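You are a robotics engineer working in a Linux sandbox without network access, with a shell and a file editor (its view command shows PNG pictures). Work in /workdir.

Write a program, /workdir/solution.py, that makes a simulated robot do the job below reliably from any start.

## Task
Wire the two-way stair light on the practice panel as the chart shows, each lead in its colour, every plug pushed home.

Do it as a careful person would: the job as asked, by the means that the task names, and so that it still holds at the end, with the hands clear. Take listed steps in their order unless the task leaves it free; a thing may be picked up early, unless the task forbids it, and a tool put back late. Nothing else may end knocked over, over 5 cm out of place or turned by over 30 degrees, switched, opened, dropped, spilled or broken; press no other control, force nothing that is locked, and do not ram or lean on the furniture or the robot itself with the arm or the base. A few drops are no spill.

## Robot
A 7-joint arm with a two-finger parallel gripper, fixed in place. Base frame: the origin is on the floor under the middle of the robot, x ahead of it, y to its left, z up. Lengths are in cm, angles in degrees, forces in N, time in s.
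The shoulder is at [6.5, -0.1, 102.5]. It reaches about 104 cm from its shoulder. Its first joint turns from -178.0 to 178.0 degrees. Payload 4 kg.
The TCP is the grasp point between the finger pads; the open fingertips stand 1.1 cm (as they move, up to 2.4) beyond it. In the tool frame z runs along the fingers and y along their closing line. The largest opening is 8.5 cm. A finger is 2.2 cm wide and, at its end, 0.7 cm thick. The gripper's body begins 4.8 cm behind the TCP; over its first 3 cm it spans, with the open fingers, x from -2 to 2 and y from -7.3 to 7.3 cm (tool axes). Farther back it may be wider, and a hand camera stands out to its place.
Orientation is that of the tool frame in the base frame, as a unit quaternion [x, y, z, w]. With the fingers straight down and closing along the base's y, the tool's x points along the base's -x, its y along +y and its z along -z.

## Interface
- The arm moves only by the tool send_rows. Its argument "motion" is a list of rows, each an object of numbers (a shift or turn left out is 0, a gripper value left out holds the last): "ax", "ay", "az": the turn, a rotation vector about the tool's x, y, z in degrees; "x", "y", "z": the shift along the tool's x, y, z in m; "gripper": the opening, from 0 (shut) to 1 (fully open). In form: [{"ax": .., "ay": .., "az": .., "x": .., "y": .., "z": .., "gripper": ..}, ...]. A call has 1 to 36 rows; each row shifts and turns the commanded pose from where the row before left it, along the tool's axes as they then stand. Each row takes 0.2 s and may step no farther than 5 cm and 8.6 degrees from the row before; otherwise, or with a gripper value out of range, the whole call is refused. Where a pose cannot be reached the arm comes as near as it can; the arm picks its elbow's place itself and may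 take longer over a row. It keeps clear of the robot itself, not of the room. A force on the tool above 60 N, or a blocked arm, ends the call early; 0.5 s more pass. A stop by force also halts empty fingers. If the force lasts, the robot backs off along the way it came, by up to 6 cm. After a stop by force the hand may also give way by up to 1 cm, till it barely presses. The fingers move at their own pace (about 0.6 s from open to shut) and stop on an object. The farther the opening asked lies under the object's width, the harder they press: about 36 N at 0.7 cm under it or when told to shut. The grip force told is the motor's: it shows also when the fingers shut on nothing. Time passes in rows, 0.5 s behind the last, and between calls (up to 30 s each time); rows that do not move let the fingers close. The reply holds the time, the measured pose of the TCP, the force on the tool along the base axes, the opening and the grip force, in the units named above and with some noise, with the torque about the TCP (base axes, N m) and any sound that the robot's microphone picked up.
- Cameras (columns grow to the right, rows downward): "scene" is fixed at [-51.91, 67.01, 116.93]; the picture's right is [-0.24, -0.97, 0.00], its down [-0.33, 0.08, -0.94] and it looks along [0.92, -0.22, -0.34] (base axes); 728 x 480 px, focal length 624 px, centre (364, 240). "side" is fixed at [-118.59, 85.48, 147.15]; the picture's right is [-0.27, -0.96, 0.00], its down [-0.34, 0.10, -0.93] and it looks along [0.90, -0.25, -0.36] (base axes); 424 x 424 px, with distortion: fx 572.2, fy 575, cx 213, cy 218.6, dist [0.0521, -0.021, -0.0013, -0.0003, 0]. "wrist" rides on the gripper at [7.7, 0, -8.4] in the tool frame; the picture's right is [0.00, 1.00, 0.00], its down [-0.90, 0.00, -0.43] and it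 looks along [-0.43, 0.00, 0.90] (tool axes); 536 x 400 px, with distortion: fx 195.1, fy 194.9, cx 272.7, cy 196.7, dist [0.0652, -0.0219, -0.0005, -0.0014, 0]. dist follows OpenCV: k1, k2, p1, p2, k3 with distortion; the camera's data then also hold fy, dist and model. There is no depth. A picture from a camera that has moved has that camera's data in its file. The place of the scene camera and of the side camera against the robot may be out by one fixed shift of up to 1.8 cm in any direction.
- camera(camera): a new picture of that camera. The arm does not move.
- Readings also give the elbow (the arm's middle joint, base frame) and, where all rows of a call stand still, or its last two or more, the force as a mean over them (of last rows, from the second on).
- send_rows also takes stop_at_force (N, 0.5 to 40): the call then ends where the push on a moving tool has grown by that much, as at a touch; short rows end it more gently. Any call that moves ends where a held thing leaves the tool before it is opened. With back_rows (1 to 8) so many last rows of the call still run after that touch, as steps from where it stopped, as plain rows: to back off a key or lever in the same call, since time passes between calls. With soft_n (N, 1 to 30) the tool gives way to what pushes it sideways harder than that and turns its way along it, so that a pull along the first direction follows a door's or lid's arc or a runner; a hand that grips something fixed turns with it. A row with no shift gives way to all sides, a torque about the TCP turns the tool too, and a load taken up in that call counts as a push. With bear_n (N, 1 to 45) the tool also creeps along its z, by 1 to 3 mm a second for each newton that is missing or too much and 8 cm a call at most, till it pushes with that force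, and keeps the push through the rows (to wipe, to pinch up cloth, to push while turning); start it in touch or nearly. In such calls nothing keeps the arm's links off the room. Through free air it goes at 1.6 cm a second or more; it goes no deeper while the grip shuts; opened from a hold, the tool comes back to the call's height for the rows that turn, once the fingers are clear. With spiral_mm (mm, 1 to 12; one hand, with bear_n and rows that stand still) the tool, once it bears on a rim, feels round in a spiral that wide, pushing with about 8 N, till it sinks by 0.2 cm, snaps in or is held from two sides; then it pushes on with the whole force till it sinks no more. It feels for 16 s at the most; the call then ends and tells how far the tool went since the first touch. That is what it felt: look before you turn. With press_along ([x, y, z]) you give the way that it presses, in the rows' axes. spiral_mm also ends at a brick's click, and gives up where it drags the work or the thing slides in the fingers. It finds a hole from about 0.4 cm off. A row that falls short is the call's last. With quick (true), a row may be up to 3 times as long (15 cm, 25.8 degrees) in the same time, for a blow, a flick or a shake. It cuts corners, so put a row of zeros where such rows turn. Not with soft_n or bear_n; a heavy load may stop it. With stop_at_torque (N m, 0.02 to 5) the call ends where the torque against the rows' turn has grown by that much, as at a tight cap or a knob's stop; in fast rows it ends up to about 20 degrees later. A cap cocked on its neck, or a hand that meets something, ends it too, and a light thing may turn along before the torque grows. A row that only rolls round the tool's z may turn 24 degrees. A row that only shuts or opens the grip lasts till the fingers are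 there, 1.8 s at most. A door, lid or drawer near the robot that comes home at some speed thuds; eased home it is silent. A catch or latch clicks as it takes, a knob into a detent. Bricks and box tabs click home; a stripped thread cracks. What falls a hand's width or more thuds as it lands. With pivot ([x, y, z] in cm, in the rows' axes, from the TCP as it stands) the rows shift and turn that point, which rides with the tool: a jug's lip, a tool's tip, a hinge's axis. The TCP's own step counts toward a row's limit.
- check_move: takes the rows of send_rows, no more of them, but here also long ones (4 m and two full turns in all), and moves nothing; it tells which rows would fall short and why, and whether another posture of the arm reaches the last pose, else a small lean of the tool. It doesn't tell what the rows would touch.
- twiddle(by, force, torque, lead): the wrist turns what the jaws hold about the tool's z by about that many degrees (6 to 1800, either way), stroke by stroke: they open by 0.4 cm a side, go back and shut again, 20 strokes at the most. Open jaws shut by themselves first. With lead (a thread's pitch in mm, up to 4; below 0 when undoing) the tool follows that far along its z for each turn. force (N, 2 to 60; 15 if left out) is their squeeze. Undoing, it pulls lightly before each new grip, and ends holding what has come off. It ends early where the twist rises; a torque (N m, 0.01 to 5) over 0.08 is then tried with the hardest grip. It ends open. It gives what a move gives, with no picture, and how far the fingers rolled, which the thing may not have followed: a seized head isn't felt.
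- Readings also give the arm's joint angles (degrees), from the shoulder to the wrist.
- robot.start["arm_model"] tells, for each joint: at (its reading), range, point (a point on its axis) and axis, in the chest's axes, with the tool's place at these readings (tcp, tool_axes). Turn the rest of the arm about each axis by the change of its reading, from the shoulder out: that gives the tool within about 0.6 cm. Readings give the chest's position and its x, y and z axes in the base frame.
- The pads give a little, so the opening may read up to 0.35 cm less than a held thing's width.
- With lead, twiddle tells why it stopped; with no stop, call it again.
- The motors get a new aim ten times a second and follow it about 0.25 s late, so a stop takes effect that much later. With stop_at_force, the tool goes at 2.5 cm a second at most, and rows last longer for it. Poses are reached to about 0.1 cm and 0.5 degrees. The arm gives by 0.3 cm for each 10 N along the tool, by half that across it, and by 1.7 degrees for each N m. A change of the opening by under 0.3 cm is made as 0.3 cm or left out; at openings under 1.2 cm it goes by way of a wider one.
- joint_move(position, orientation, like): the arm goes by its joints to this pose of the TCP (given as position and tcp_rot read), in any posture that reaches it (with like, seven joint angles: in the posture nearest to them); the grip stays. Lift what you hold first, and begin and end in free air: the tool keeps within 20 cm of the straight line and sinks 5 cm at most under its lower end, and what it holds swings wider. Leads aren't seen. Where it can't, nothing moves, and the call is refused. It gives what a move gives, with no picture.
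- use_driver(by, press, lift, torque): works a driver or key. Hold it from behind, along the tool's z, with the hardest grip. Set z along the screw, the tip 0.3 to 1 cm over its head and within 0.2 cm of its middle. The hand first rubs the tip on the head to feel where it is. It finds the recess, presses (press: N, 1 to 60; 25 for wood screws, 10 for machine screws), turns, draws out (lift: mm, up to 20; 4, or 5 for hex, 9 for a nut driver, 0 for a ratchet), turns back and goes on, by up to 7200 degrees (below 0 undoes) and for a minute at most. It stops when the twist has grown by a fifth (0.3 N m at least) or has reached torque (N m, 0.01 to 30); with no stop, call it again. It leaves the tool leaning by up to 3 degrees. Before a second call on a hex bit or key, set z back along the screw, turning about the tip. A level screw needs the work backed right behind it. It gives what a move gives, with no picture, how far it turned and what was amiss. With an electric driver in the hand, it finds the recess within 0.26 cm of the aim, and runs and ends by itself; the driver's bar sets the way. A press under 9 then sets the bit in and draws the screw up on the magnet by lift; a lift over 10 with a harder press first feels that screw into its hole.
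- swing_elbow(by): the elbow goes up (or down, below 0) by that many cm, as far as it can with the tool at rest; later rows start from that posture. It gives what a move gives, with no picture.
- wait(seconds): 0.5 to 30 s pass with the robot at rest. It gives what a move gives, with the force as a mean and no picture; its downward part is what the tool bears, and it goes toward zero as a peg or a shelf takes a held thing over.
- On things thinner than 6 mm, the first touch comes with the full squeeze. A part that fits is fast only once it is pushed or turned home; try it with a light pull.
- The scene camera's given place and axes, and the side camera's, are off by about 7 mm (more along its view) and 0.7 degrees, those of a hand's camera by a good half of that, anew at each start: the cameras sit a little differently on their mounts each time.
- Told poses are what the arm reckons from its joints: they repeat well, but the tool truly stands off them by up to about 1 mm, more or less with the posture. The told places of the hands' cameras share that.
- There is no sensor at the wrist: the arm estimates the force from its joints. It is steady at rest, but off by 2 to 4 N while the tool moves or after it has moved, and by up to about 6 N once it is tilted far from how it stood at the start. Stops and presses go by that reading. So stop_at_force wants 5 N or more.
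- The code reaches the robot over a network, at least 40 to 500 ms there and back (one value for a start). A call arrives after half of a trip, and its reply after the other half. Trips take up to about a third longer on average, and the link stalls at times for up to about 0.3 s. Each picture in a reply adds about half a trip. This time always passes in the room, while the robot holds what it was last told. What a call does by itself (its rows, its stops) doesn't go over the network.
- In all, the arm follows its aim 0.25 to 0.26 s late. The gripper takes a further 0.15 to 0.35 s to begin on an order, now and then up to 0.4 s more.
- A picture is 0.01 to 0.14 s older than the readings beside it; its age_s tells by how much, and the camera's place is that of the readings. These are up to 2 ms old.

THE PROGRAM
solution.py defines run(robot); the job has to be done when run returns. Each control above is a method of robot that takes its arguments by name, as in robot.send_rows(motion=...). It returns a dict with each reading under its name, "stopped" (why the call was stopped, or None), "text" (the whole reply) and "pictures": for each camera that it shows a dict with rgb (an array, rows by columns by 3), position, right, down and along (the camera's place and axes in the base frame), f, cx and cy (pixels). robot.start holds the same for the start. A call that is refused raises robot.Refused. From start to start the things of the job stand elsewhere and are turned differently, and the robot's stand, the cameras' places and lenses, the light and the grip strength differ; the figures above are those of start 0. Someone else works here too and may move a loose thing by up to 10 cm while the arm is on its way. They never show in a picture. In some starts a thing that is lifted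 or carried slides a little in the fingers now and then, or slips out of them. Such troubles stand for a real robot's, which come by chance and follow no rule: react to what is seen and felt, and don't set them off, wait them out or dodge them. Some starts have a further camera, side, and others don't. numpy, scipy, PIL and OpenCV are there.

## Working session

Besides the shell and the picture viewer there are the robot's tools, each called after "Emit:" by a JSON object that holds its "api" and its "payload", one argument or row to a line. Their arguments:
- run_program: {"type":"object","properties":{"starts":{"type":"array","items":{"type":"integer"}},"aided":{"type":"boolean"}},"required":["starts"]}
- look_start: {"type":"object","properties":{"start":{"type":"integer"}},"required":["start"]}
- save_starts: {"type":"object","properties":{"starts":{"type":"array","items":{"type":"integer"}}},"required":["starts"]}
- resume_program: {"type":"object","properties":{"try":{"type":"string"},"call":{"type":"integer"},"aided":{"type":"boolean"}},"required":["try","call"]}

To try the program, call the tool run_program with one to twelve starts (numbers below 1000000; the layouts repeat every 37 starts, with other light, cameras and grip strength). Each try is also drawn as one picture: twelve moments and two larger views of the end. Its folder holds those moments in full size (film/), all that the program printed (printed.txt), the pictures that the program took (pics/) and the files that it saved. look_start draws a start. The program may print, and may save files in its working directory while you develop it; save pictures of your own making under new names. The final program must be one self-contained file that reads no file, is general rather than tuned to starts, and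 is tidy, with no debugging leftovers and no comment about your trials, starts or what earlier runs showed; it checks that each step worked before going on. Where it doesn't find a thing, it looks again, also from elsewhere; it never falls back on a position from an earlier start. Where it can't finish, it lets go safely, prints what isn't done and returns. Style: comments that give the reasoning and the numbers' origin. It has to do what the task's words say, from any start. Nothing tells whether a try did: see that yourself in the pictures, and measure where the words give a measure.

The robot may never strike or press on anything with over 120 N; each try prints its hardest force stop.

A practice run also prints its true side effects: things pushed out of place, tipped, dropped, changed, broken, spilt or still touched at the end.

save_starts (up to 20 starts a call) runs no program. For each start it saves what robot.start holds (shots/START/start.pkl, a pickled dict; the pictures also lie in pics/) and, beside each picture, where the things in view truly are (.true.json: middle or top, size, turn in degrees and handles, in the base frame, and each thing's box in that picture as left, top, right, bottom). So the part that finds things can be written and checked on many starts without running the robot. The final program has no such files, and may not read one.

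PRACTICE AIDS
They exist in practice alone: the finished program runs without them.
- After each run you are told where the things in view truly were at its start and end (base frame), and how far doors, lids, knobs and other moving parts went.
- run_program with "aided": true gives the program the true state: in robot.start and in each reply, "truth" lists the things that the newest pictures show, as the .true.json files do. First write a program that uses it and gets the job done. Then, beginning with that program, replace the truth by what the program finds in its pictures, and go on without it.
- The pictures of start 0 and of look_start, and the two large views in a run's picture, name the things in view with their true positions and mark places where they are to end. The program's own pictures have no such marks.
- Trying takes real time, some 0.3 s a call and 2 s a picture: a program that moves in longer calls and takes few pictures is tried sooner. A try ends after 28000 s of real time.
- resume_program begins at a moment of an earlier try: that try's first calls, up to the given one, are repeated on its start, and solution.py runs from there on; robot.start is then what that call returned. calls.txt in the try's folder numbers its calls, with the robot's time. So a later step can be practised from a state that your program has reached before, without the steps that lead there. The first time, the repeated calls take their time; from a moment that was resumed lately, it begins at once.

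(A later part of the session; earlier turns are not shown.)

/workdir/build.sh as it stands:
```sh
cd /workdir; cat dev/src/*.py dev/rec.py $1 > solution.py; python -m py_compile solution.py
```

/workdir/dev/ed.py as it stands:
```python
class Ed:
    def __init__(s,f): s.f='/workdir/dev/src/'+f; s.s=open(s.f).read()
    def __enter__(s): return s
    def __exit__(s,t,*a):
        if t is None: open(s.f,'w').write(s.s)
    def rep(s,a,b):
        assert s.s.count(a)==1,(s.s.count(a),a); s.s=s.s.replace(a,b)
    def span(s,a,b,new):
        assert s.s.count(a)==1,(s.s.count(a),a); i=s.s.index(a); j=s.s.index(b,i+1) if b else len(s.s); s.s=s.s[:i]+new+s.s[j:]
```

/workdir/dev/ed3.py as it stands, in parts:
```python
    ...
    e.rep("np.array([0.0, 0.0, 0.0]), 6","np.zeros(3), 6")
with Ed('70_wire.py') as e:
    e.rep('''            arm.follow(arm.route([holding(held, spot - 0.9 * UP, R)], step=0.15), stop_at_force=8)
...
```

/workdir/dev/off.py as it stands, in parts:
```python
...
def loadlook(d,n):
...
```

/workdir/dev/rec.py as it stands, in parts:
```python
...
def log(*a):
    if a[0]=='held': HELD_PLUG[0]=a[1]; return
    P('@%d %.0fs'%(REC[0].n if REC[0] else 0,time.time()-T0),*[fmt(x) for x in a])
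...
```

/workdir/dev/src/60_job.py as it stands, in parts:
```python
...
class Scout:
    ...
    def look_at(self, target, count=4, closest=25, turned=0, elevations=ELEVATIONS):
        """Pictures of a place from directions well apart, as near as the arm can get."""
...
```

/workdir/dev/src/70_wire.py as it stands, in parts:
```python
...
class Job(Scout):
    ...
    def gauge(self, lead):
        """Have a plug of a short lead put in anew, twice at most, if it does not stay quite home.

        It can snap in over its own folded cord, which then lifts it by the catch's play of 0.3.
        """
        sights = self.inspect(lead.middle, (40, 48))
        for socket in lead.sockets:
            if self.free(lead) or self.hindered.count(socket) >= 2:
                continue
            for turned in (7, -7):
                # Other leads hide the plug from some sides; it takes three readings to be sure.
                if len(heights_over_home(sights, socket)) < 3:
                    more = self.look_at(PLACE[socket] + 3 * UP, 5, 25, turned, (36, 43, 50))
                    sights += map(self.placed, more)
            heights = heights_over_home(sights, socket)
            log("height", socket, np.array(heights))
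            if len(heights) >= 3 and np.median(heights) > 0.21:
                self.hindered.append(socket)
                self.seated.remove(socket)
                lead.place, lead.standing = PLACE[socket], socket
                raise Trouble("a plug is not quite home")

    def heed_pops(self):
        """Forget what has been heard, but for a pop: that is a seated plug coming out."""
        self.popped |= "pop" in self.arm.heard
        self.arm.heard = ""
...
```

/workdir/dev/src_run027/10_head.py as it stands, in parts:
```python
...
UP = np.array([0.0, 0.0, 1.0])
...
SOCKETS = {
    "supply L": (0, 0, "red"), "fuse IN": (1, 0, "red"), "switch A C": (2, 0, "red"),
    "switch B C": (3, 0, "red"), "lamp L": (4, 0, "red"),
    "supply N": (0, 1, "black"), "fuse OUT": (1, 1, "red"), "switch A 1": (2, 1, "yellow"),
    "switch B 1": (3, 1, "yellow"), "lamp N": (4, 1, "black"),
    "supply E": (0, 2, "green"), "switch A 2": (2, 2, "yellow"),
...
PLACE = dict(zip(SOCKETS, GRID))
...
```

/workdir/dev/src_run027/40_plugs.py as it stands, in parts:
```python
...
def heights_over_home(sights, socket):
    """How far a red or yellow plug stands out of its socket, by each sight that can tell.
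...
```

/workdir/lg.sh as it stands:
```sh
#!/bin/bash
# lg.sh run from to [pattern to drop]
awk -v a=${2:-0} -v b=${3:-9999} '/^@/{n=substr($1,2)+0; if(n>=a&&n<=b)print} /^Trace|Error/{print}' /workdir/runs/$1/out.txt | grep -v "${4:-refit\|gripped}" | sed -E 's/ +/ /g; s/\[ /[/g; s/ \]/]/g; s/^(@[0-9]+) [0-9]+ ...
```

View /workdir/v/a.png

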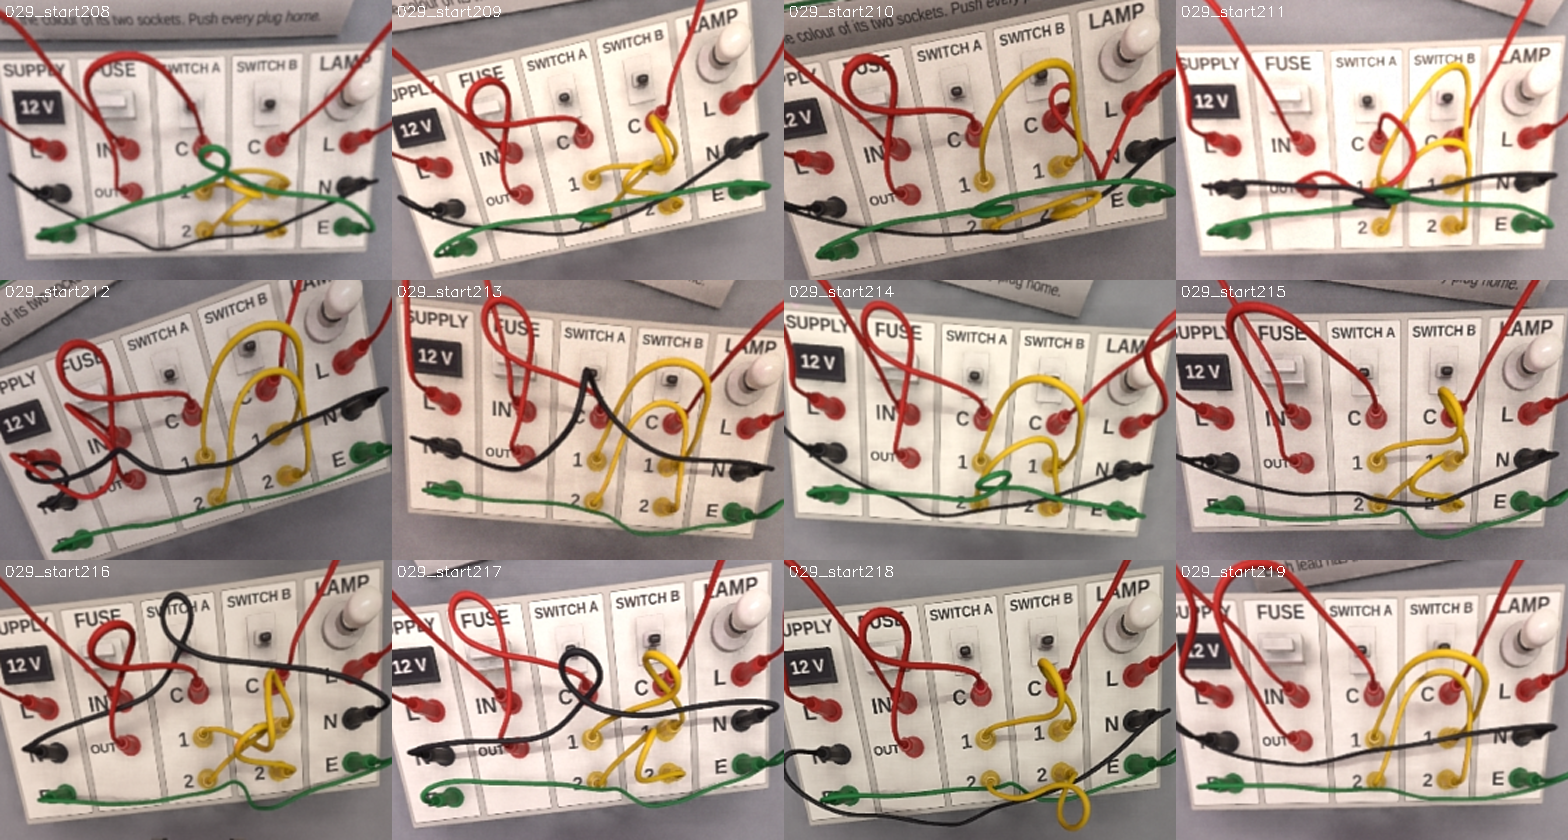

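```bash
cd /workdir; W=150 bash lg.sh 029_start214 273 545 'refit\|gaps\|inspected' | head -70; grep -H "height" runs/028_*/out.txt runs/029_*/out.txt | python -c "
import sys,re,numpy as np
for l in sys.stdin:
    v=[float(x) for x in re.findall(r'-?\d+\.\d*',l.split('[')[-1])]
    if len(v)<3 or np.median(v)>0.11: print(l.strip()[5:])"
```

```text
@273 found [switch B C | lamp L] [33.99 -8.81 -2.09] [r[34.1 -8.8 -2.2][0.28 -0.96 0.02] q0.89]
@273 plan c11.0 r[34.1 -8.8 -2.2][0.28 -0.96 0.02] q0.89 a64 d0.8 m0 pick[107 -12 -27] -> switch B C [8 2.5 4.8] [110 0 64] n7
@287 gripped 1.33 [-0.04 -0.04 0.04]
@290 lowered -0.06 [-0.14 -1.27 3.7]
@291 spiral [-0.06 0.2 -0.85] stopped in row 10: it sank and bears again, or is held from two sides
@292 pushed [0.56 -1.7 13] 0.85 
@293 pushed [0.14 -0.99 18.9] 0.85 
@294 pushed [-0.07 -0.21 26.1] 0.85 
@295 pushed [-0.57 0.14 31.9] 0.88 
@296 pushed [-0.78 -0.78 36.5] 0.88 
@297 pushed [-0.71 0.14 43.1] 0.91 
@298 pushed [1.13 0.99 35] 1.99 heard: snap
@299 pushed [1.84 1.27 7.1] 1.98 heard: snap
@300 pushed [0.92 1.2 4] 1.98 heard: snap
@319 found [lamp L] [5.92 -7 -1] [r[3.9 -9.4 -2][0.3 -0.7 -0.65] q0.97]
@336 found [lamp L] [7.4 -4.8 1.2] [r[3.9 -9.4 -2.1][0.3 -0.69 -0.66] q0.98]
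@353 found [lamp L] [-1.6 6.2 1.2] [r[3.9 -9.3 -1.9][0.31 -0.69 -0.65] q0.93]
@373 found [lamp L] [3.87 -9.34 -1.91] [r[3.9 -9.4 -2][0.3 -0.69 -0.66] q0.98]
@391 found [lamp L] [16.4 6.2 1.2] [r[3.5 -9.7 -2.8][0.58 -0.7 -0.41] q0.92]
@414 found [lamp L] [3.54 -9.65 -2.76] [r[3.9 -9.4 -2.1][0.3 -0.7 -0.65] q0.99]
@437 found [lamp L] [-34 -2 -4] [r[-47.5 1.3 -3.3][-0.09 -1 0] q0.92 | r[-43.5 1 -3.3][-0.08 -1 0] q0.91]
@457 found [lamp L] [0 -12 -4] [r[3.9 -9.4 -2][0.3 -0.7 -0.65] q0.98]
@473 found [lamp L] [32 -2 -4] []
@495 found [lamp L] [5.92 -7 -1] [r[3.9 -9.4 -2][0.3 -0.7 -0.65] q0.98]
@495 plan c7.6 r[3.9 -9.4 -2][0.3 -0.7 -0.65] q0.98 a56 d0.5 m0 pick[113 0 6] -> lamp L [14.8 2.1 5.1] [90 0 56] n5
@503 gripped 1.33 [0.02 0.13 -0.06]
@505 lowered 0.08 [-1.84 0.14 -0.1]
@506 spiral [-0.07 -0.05 -1.15] stopped in row 10: it sank and bears again, or is held from two sides
@507 pushed [-0.29 -1.7 10.4] 1.21 
@508 pushed [0.92 0.92 11.4] 1.58 heard: snap
@509 pushed [0 -2.26 21.8] 1.59 heard: snap
@510 pushed [0.78 3.6 8] 1.59 heard: snap
@511 pushed [0.64 1.91 4.8] 1.58 heard: snap
@539 height switch B C [0.2 0.15 0.15]
@539 height lamp L [0.15 0.1 0.1]
028_start200/out.txt:@174 314s height supply L [0.  0.2 0.2]
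028_start204/out.txt:@482 890s height fuse OUT [-0.1   0.15  0.    0.15  0.15]
028_start206/out.txt:@350 776s height switch B C [0.2  0.05 0.15]
028_start64/out.txt:@460 1006s height fuse OUT [0.1  0.25 0.05 0.15]
029_start208/out.txt:@296 523s height fuse IN [-0.1  0.1]
029_start214/out.txt:@539 977s height switch B C [0.2  0.15 0.15]
029_start216/out.txt:@178 426s height supply L [0.15 0.05 0.15]
```

```bash
cd /workdir/dev; grep "height\|trouble" ../runs/029_start214/out.txt | sed -E 's/ +/ /g' | cut -c1-100; cat > t11.py <<'E'
from off import *
import os,re
d=sys.argv[1]
for n in sorted(int(f[4:-4]) for f in os.listdir('/workdir/runs/'+d) if f.startswith('look')):
    if n<int(sys.argv[2]): continue
    job,vs,L=loadlook(d,n)
    print(n,*[f"{s}:{np.round(heights_over_home(vs,s),2)}" for s in sys.argv[3:] if s in job.seated])
E
python t11.py 029_start214 300 "switch B C" "lamp L" "fuse IN" | sed -E 's/ +/ /g'
```

```text
@227 502s height fuse IN [0.05 0. 0.05]
@227 502s height supply L [0.1 0. 0.1]
@539 977s height switch B C [0.2 0.15 0.15]
@539 977s height lamp L [0.15 0.1 0.1 ]
@690 1242s height switch A C [ 0. 0. 0. -0.05]
@690 1242s height fuse OUT [ 0.05 -0.1 0.1 ]
@787 1428s height switch A 1 [0.1 0.05 0. ]
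@787 1428s height switch B 1 [-0.05 -0.05 0.05 0.15]
@858 1561s trouble the plug did not arrive: it fell short False
@915 1657s height switch A 2 [0. 0.1 0.05 0.05]
@915 1657s height switch B 2 [-0.05 0. 0.1 ]
319 switch B C:[0.15 0.15 0.25] fuse IN:[0. 0. 0.05]
336 switch B C:[0.2 0.1 0.15] fuse IN:[-0.05 0. ]
353 switch B C:[0.25] fuse IN:[0.05 0.25]
373 switch B C:[0.1 0.2 0.2] fuse IN:[-0.05 0.05 0. ]
391 switch B C:[0.15] fuse IN:[0.4 0. ]
414 switch B C:[0.2 0.2 0.2] fuse IN:[-0.05]
437 switch B C:[] fuse IN:[-0.05 0. ]
457 switch B C:[0.1 0.15] fuse IN:[ 0. -0.05 0. ]
473 switch B C:[0.2 0.2] fuse IN:[0.05]
495 switch B C:[0.2 0.15 0.2 ] fuse IN:[ 0. -0.05 0.05]
539 switch B C:[0.2 0.15 0.15] lamp L:[0.15 0.1 0.1 ] fuse IN:[0.05 0.05]
557 switch B C:[] lamp L:[] fuse IN:[-0.05]
605 switch B C:[] lamp L:[] fuse IN:[-0.05]
643 switch B C:[0.05 0.1 0.2 ] lamp L:[ 0. -0.05 -0.05 0.05] fuse IN:[0. 0. 0.]
690 switch B C:[0.2 0.15 0.35 0.2 ] lamp L:[ 0. 0. -0.05 0. ] fuse IN:[0. 0.05 0. ]
710 switch B C:[0.15 0.2 ] lamp L:[-0.05] fuse IN:[0. 0.05]
747 switch B C:[0.15 0.15] lamp L:[ 0.05 -0.05] fuse IN:[-0.05 -0.05]
787 switch B C:[0.25 0.2 0.1 0.15 0.3 ] lamp L:[ 0.05 -0.15 -0.05 0.1 0.1 ] fuse IN:[ 0.1 0. -0.4 0. ]
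808 switch B C:[0.2 0.15 0.1 ] lamp L:[0.05] fuse IN:[0. 0.05 0. ]
843 switch B C:[0.2 0.1] lamp L:[ 0. -0.05] fuse IN:[-0.05 -0.05 0.05]
875 switch B C:[0.2 0.15 0.2 ] lamp L:[0.1 0.05] fuse IN:[ 0. 0. -0.05]
915 switch B C:[0.15 0.2 0.2 0.15] lamp L:[0.1 0.05] fuse IN:[-0.05 0.1 0.05]
942 switch B C:[0.1] lamp L:[-0.05] fuse IN:[-0.05 0. ]
981 switch B C:[] lamp L:[-0.05] fuse IN:[0.05]
1023 switch B C:[0.25] lamp L:[0.05 0. ] fuse IN:[0.]
1059 switch B C:[0.15] lamp L:[0.05 0. 0.05] fuse IN:[]
1099 switch B C:[0.2 0.3] lamp L:[] fuse IN:[0. 0.05 0.15]
```

```bash
cd /workdir/dev; cat > t12.py <<'E'
from off import *
import os,re
meds=[]
for d in sorted(glob.glob('/workdir/runs/02[89]_*')):
    d=d.split('/')[-1]
    ns=[int(m) for m in re.findall(r'@(\d+) \d+s inspected',open(f'/workdir/runs/{d}/out.txt').read())]
    pool={}
    for n in ns[:5]:
        try: job,vs,L=loadlook(d,n)
        except FileNotFoundError: continue
        for s in job.seated:
            if SOCKETS[s][2] in('red','yellow'): pool.setdefault(s,[]).extend(heights_over_home(vs,s))
    for s,h in pool.items():
        if len(h)>=6:
            meds.append(np.median(h))
            if np.median(h)>0.07: print(d,s,len(h),round(np.median(h),2))
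print(np.unique(np.round(meds,2),return_counts=True))
E
time python t12.py
```

```text
028_start206 switch B C 17 0.1
029_start214 switch B C 16 0.2
(array([-0.05, -0.02,  0.  ,  0.03,  0.05,  0.1 ,  0.2 ]), array([ 9,  5, 93, 15, 49,  1,  1]))
real	1m7.586s
user	2m3.311s
sys	0m0.355s
```

```bash
cd /workdir/dev; cat > ed5.py <<'E'
from ed import Ed
with Ed('70_wire.py') as e:
    e.rep('''            for turned in (7, -7):
                # Other leads hide the plug from some sides; it takes three readings to be sure.
                if len(heights_over_home(sights, socket)) < 3:
                    more = self.look_at(PLACE[socket] + 3 * UP, 5, 25, turned, (36, 43, 50))
                    sights += map(self.placed, more)
            heights = heights_over_home(sights, socket)
            log("height", socket, np.array(heights))
            if len(heights) >= 3 and np.median(heights) > 0.21:
''','''            heights = heights_over_home(sights, socket)
            for turned in (7, -7):
                # Other leads hide the plug from some sides, and a reading may be two of its
                # steps of 0.05 off. So a doubt calls for more, and more narrow the tolerance.
                if len(heights) < 3 or np.median(heights) > 0.09:
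                    more = self.look_at(PLACE[socket] + 3 * UP, 5, 25, turned, (36, 43, 50))
                    sights += map(self.placed, more)
                    heights = heights_over_home(sights, socket)
            log("height", socket, np.array(heights))
            if len(heights) >= 3 and np.median(heights) > 0.05 + 0.28 / np.sqrt(len(heights)):
''')
E
python ed5.py; cd ..; W=170 bash lg.sh 029_start214 843 876 'refit\|gaps\|inspected'; W=170 bash lg.sh 029_start212 190 330 'refit\|gaps\|inspected\|pushed\|held'; W=170 bash lg.sh 029_start211 190 640 'refit\|gaps\|inspected\|held\|height\|gripped' | head -70
```

```text
@843 found [switch A 2] [5.92 -7 -1] [y[3 -8.7 -1.8][0.35 -0.54 -0.76] q0.94]
@843 plan c3.1 y[3 -8.7 -1.8][0.35 -0.54 -0.76] q0.94 a64 d0.8 m0 pick[94 -22 30] -> switch A 2 [-0.9 -5.8 4.8] [60 0 64] n5
@854 gripped 1.33 [0 0.03 -0]
@858 trouble the plug did not arrive: it fell short False
@875 found [switch A 2] [2.28 -9.49 0] [y[3.2 -8.7 -1.8][0.37 -0.53 -0.77] q0.94]
@875 plan c4.6 y[3.2 -8.7 -1.8][0.37 -0.53 -0.77] q0.94 a64 d0.5 m0 pick[72 -34 41] -> switch A 2 [-1.1 -6.1 4.8] [60 0 64] n5
@198 height fuse IN [0 0 -0.05]
@198 height supply L [0.05 -0.1 0.05]
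@215 found [switch B C | lamp L] [34.11 3.87 -2.98] [r[37.5 4.4 -3.3][0.31 -0.95 0] q0.91 | r[34.1 3.7 -3.3][-0.06 -1 -0] q0.90]
@215 plan c21.4 r[34.1 3.7 -3.3][-0.06 -1 -0] q0.90 a135 d0.5 m0 pick[86 0 45] -> None [27 -6 -1.1] [135 0 45] n4
@223 gripped 1.24 [-0.01 0.04 0.05]
@243 found [switch B C | lamp L] [34.04 1.9 -0] [r[37.5 4.4 -3.3][0.3 -0.95 0] q0.91 | r[33.7 3.9 -3.3][-0.07 -1 -0] q0.87]
@243 plan c22.7 r[33.7 3.9 -3.3][-0.07 -1 -0] q0.87 a135 d0.5 m1 pick[-94 0 -45] -> None [27 -6 -1.1] [-45 0 -45] n4
@252 gripped 1.32 [-0.02 -0.09 -0.05]
@271 found [switch B C | lamp L] [25.93 -4.94 -3.03] [r[31.6 1.3 -3.3][0.88 -0.47 0] q0.95 | r[25.9 -5.3 -3.3][0.57 -0.82 0] q0.92]
@271 plan c9.3 r[25.9 -5.3 -3.3][0.57 -0.82 0] q0.92 a64 d0.5 m0 pick[125 0 -26] -> switch B C [7.8 2.1 4.8] [100 0 64] n7
@273 recheck failed True
@284 gripped 1.32 [0.04 0.08 0.09]
@287 lowered -0.00 [0.85 -0.28 2.8]
@318 found [lamp L] [5.92 -7 -1] [r[10.3 -9.6 -1.3][-0.3 -0.82 -0.48] q0.98]
@318 plan c2.4 r[10.3 -9.6 -1.3][-0.3 -0.82 -0.48] q0.98 a64 d1.1 m0 pick[76 10 3] -> lamp L [14.8 2.7 4.8] [90 0 64] n5
@326 gripped 1.36 [-0.06 0.03 -0.02]
@328 lowered 0.82 [0.49 0.07 5.6]
@207 found [switch B C | lamp L] [36.91 -2.7 -3.34] [r[43.1 -1.5 -3.3][0.44 -0.9 0] q0.92 | r[37 -2.7 -3.3][0.19 -0.98 0] q0.90]
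@207 plan c15.1 r[37 -2.7 -3.3][0.19 -0.98 0] q0.90 a64 d0.5 m0 pick[101 0 -26] -> switch B C [5.8 2.8 4.8] [40 0 64] n7
@218 lowered -0.07 [-0.14 0.14 -0.7]
@220 levered 0.13 1.10
@221 pushed [2.05 -0.49 14.9] 1.11 
@222 pushed [0.71 -0.85 18.4] 1.23 
@223 pushed [0.92 0.64 22.2] 1.44 
@224 pushed [0.07 1.91 22.5] 2.09 
@225 pushed [0.49 1.91 6] 2.11 
@227 trouble the plug did not snap home False
@245 found [switch B C | lamp L] [5.67 2.64 0] [r[10.1 -9.6 -2][-0.41 -0.7 -0.58] q0.98 | r[7.4 4.2 1.2][0 0 -1] q0.75]
@245 plan c2.3 r[7.4 4.2 1.6][0 0 -1] q1.00 a48 d1.1 m0 pick[42 0 48] -> switch B C [7.9 2.9 5.9] [110 0 48] n5
@256 lowered 0.52 [-0.5 0.35 -0.4]
@258 pushed [0.21 -0.64 12.6] 1.04 
@259 pushed [-0.35 -0.21 19.4] 1.15 
@260 pushed [0.35 0.64 19] 1.58 heard: snap
@261 pushed [-0.5 1.34 24.7] 1.59 heard: snap
@262 pushed [1.13 0.99 6.5] 1.59 heard: snap
@281 found [lamp L] [5.92 -7 -1] [r[10.3 -9.5 -1.5][-0.33 -0.79 -0.52] q0.99]
@281 plan c10.9 r[10.3 -9.5 -1.5][-0.33 -0.79 -0.52] q0.99 a48 d1.1 m0 pick[80 20 -9] -> lamp L [14.8 2.8 5.4] [90 0 48] n5
@295 lowered 0.71 [0.35 -0.92 3.2]
@296 pushed [0.78 0.21 7.5] 1.01 
@297 pushed [-0.85 0 13] 1.34 
@298 pushed [0.14 1.13 19.5] 1.62 heard: snap
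@299 pushed [-0.28 -0.71 27.1] 1.62 heard: snap
@300 pushed [0.85 2.97 5.2] 1.63 heard: snap
@370 found [switch A C | fuse OUT] [-43.15 3.16 -3.33] [r[-46.7 1.3 -3.3][0.46 -0.89 0] q0.92 | r[-43.1 3.1 -3.3][0.46 -0.89 0] q0.88]
@370 plan c5.9 r[-43.1 3.1 -3.3][0.46 -0.89 0] q0.88 a135 d0.5 m0 pick[118 0 45] -> None [-35.3 -4.3 -1.1] [120 0 45] n4
@404 found [switch A C | fuse OUT] [-36.08 -3.1 -3.17] [r[-47.2 -3.6 -3.3][-0.27 -0.96 0] q0.91 | r[-36.1 -3 -3.3][0.46 -0.89 0] q0.84]
@404 plan c13.7 r[-36.1 -3 -3.3][0.46 -0.89 0] q0.84 a72 d0.5 m0 pick[117 0 -18] -> fuse OUT [-8.5 -1.8 4.5] [60 0 72] n7
@413 plan c14.1 r[-47.2 -3.6 -3.3][-0.27 -0.96 0] q0.91 a72 d0.5 m0 pick[74 0 -18] -> fuse OUT [-8.8 -1.6 4.5] [50 0 72] n7
@422 plan c14.5 r[-36.1 -3 -3.3][0.46 -0.89 0] q0.84 a72 d0.5 m0 pick[117 0 -18] -> fuse OUT [-8.8 -1.6 4.5] [50 0 72] n7
@433 lowered 0.63 [3.11 0.28 2.7]
@434 spiral [0.06 0.09 -1.15] None
@435 pushed [-0.85 -2.4 14] 1.17 
@436 pushed [-0.63 -2.9 17.8] 1.25 
@437 pushed [-0.07 -3.18 25] 1.35 
@438 pushed [0.85 -1.13 27.4] 1.50 
@439 pushed [0.71 -3.54 35.3] 1.75 
@440 pushed [0.78 -3.46 43.3] 1.80 
@441 pushed [0.78 -5.16 48.7] 1.83 
@442 pushed [1.13 -1.27 50.8] 1.86 
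@443 pushed [-6.01 6.43 -0.3] 1.81 
@448 trouble something is caught under the plug False
@465 found [switch A C | fuse OUT] [-36.51 -2.09 -0] [r[-39.7 -5.9 -3.3][0.59 -0.81 0] q0.88 | r[-36.7 -1.5 -3.3][0.01 -1 -0] q0.82]
@465 plan c14.7 r[-39.7 -5.9 -3.3][0.59 -0.81 0] q0.88 a72 d0.5 m0 pick[126 0 -18] -> fuse OUT [-8.5 -1.8 4.5] [60 0 72] n7
@474 plan c16.3 r[-39.7 -5.9 -3.3][0.59 -0.81 0] q0.88 a72 d0.5 m0 pick[126 0 -18] -> fuse OUT [-8.8 -1.6 4.5] [50 0 72] n7
@483 plan c17.7 r[-36.7 -1.5 -3.3][0.01 -1 -0] q0.82 a72 d0.5 m0 pick[91 0 -18] -> fuse OUT [-8.5 -1.8 4.5] [60 0 72] n7
@492 plan c20.9 r[-36.7 -1.5 -3.3][0.01 -1 -0] q0.82 a72 d0.5 m0 pick[91 0 -18] -> fuse OUT [-8.8 -1.6 4.5] [50 0 72] n7
@501 plan c5.7 r[-39.7 -5.9 -3.3][0.59 -0.81 0] q0.88 a120 d0.5 m0 pick[126 0 30] -> None [-37.3 -9.7 -1] [135 0 30] n4
@545 found [switch A C | fuse OUT] [-37.99 -9.04 -3.02] [r[-38.1 -9.1 -3.3][0.74 -0.68 0] q0.87 | r[-36.8 -1.8 -3.3][0.29 -0.96 0] q0.86]
@545 plan c9.6 r[-38.1 -9.1 -3.3][0.74 -0.68 0] q0.87 a64 d0.5 m0 pick[137 0 -26] -> fuse OUT [-9.3 -1.1 4.8] [30 0 64] n7
@558 lowered -0.03 [0.92 0.07 -0.3]
@559 spiral [-0.76 -0.15 -0.11] None
@562 lowered 0.14 [0.71 -0.28 0]
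@564 levered 0.21 1.12
@565 pushed [3.89 2.19 13.2] 1.15 
@566 pushed [1.27 -1.41 21.3] 1.29 
@567 pushed [1.77 0.78 25.8] 1.32 
@568 pushed [-0.14 1.98 22.9] 1.80 heard: snap
@569 pushed [0.14 0 25] 1.94 heard: snap
@570 pushed [0.07 4.03 0.4] 1.95 heard: snap
@598 found [switch A C] [-5.92 -7 -1] [r[-6 -8.8 -2.6][-0.94 -0.04 -0.34] q0.83]
@598 plan c3.8 r[-1.7 -8.4 -0.6][0.88 0.43 0.19] q0.83 a120 d0.8 m0 pick[-136 -58 9] -> None [1.6 -11.9 0.6] [-139 -58 9] n4
@600 recheck failed True
@608 cord 0.28 [-0.01 0.07 0.04]
@609 towed None
@640 found [switch A C] [-4.06 -11.04 -2.56] [r[-4.5 -9.6 -2.8][-0.92 -0.01 -0.4] q0.93]
@640 plan c11.5 r[-4.5 -9.6 -2.8][-0.92 -0.01 -0.4] q0.93 a48 d0.5 m0 pick[11 22 -16] -> switch A C [1 2.5 5.4] [120 0 48] n5
```

```bash
cd /workdir; sh build.sh; python -c "import solution"; rm -rf dev/src_run030; cp -r dev/src dev/src_run030
```

```text
(no output)
```

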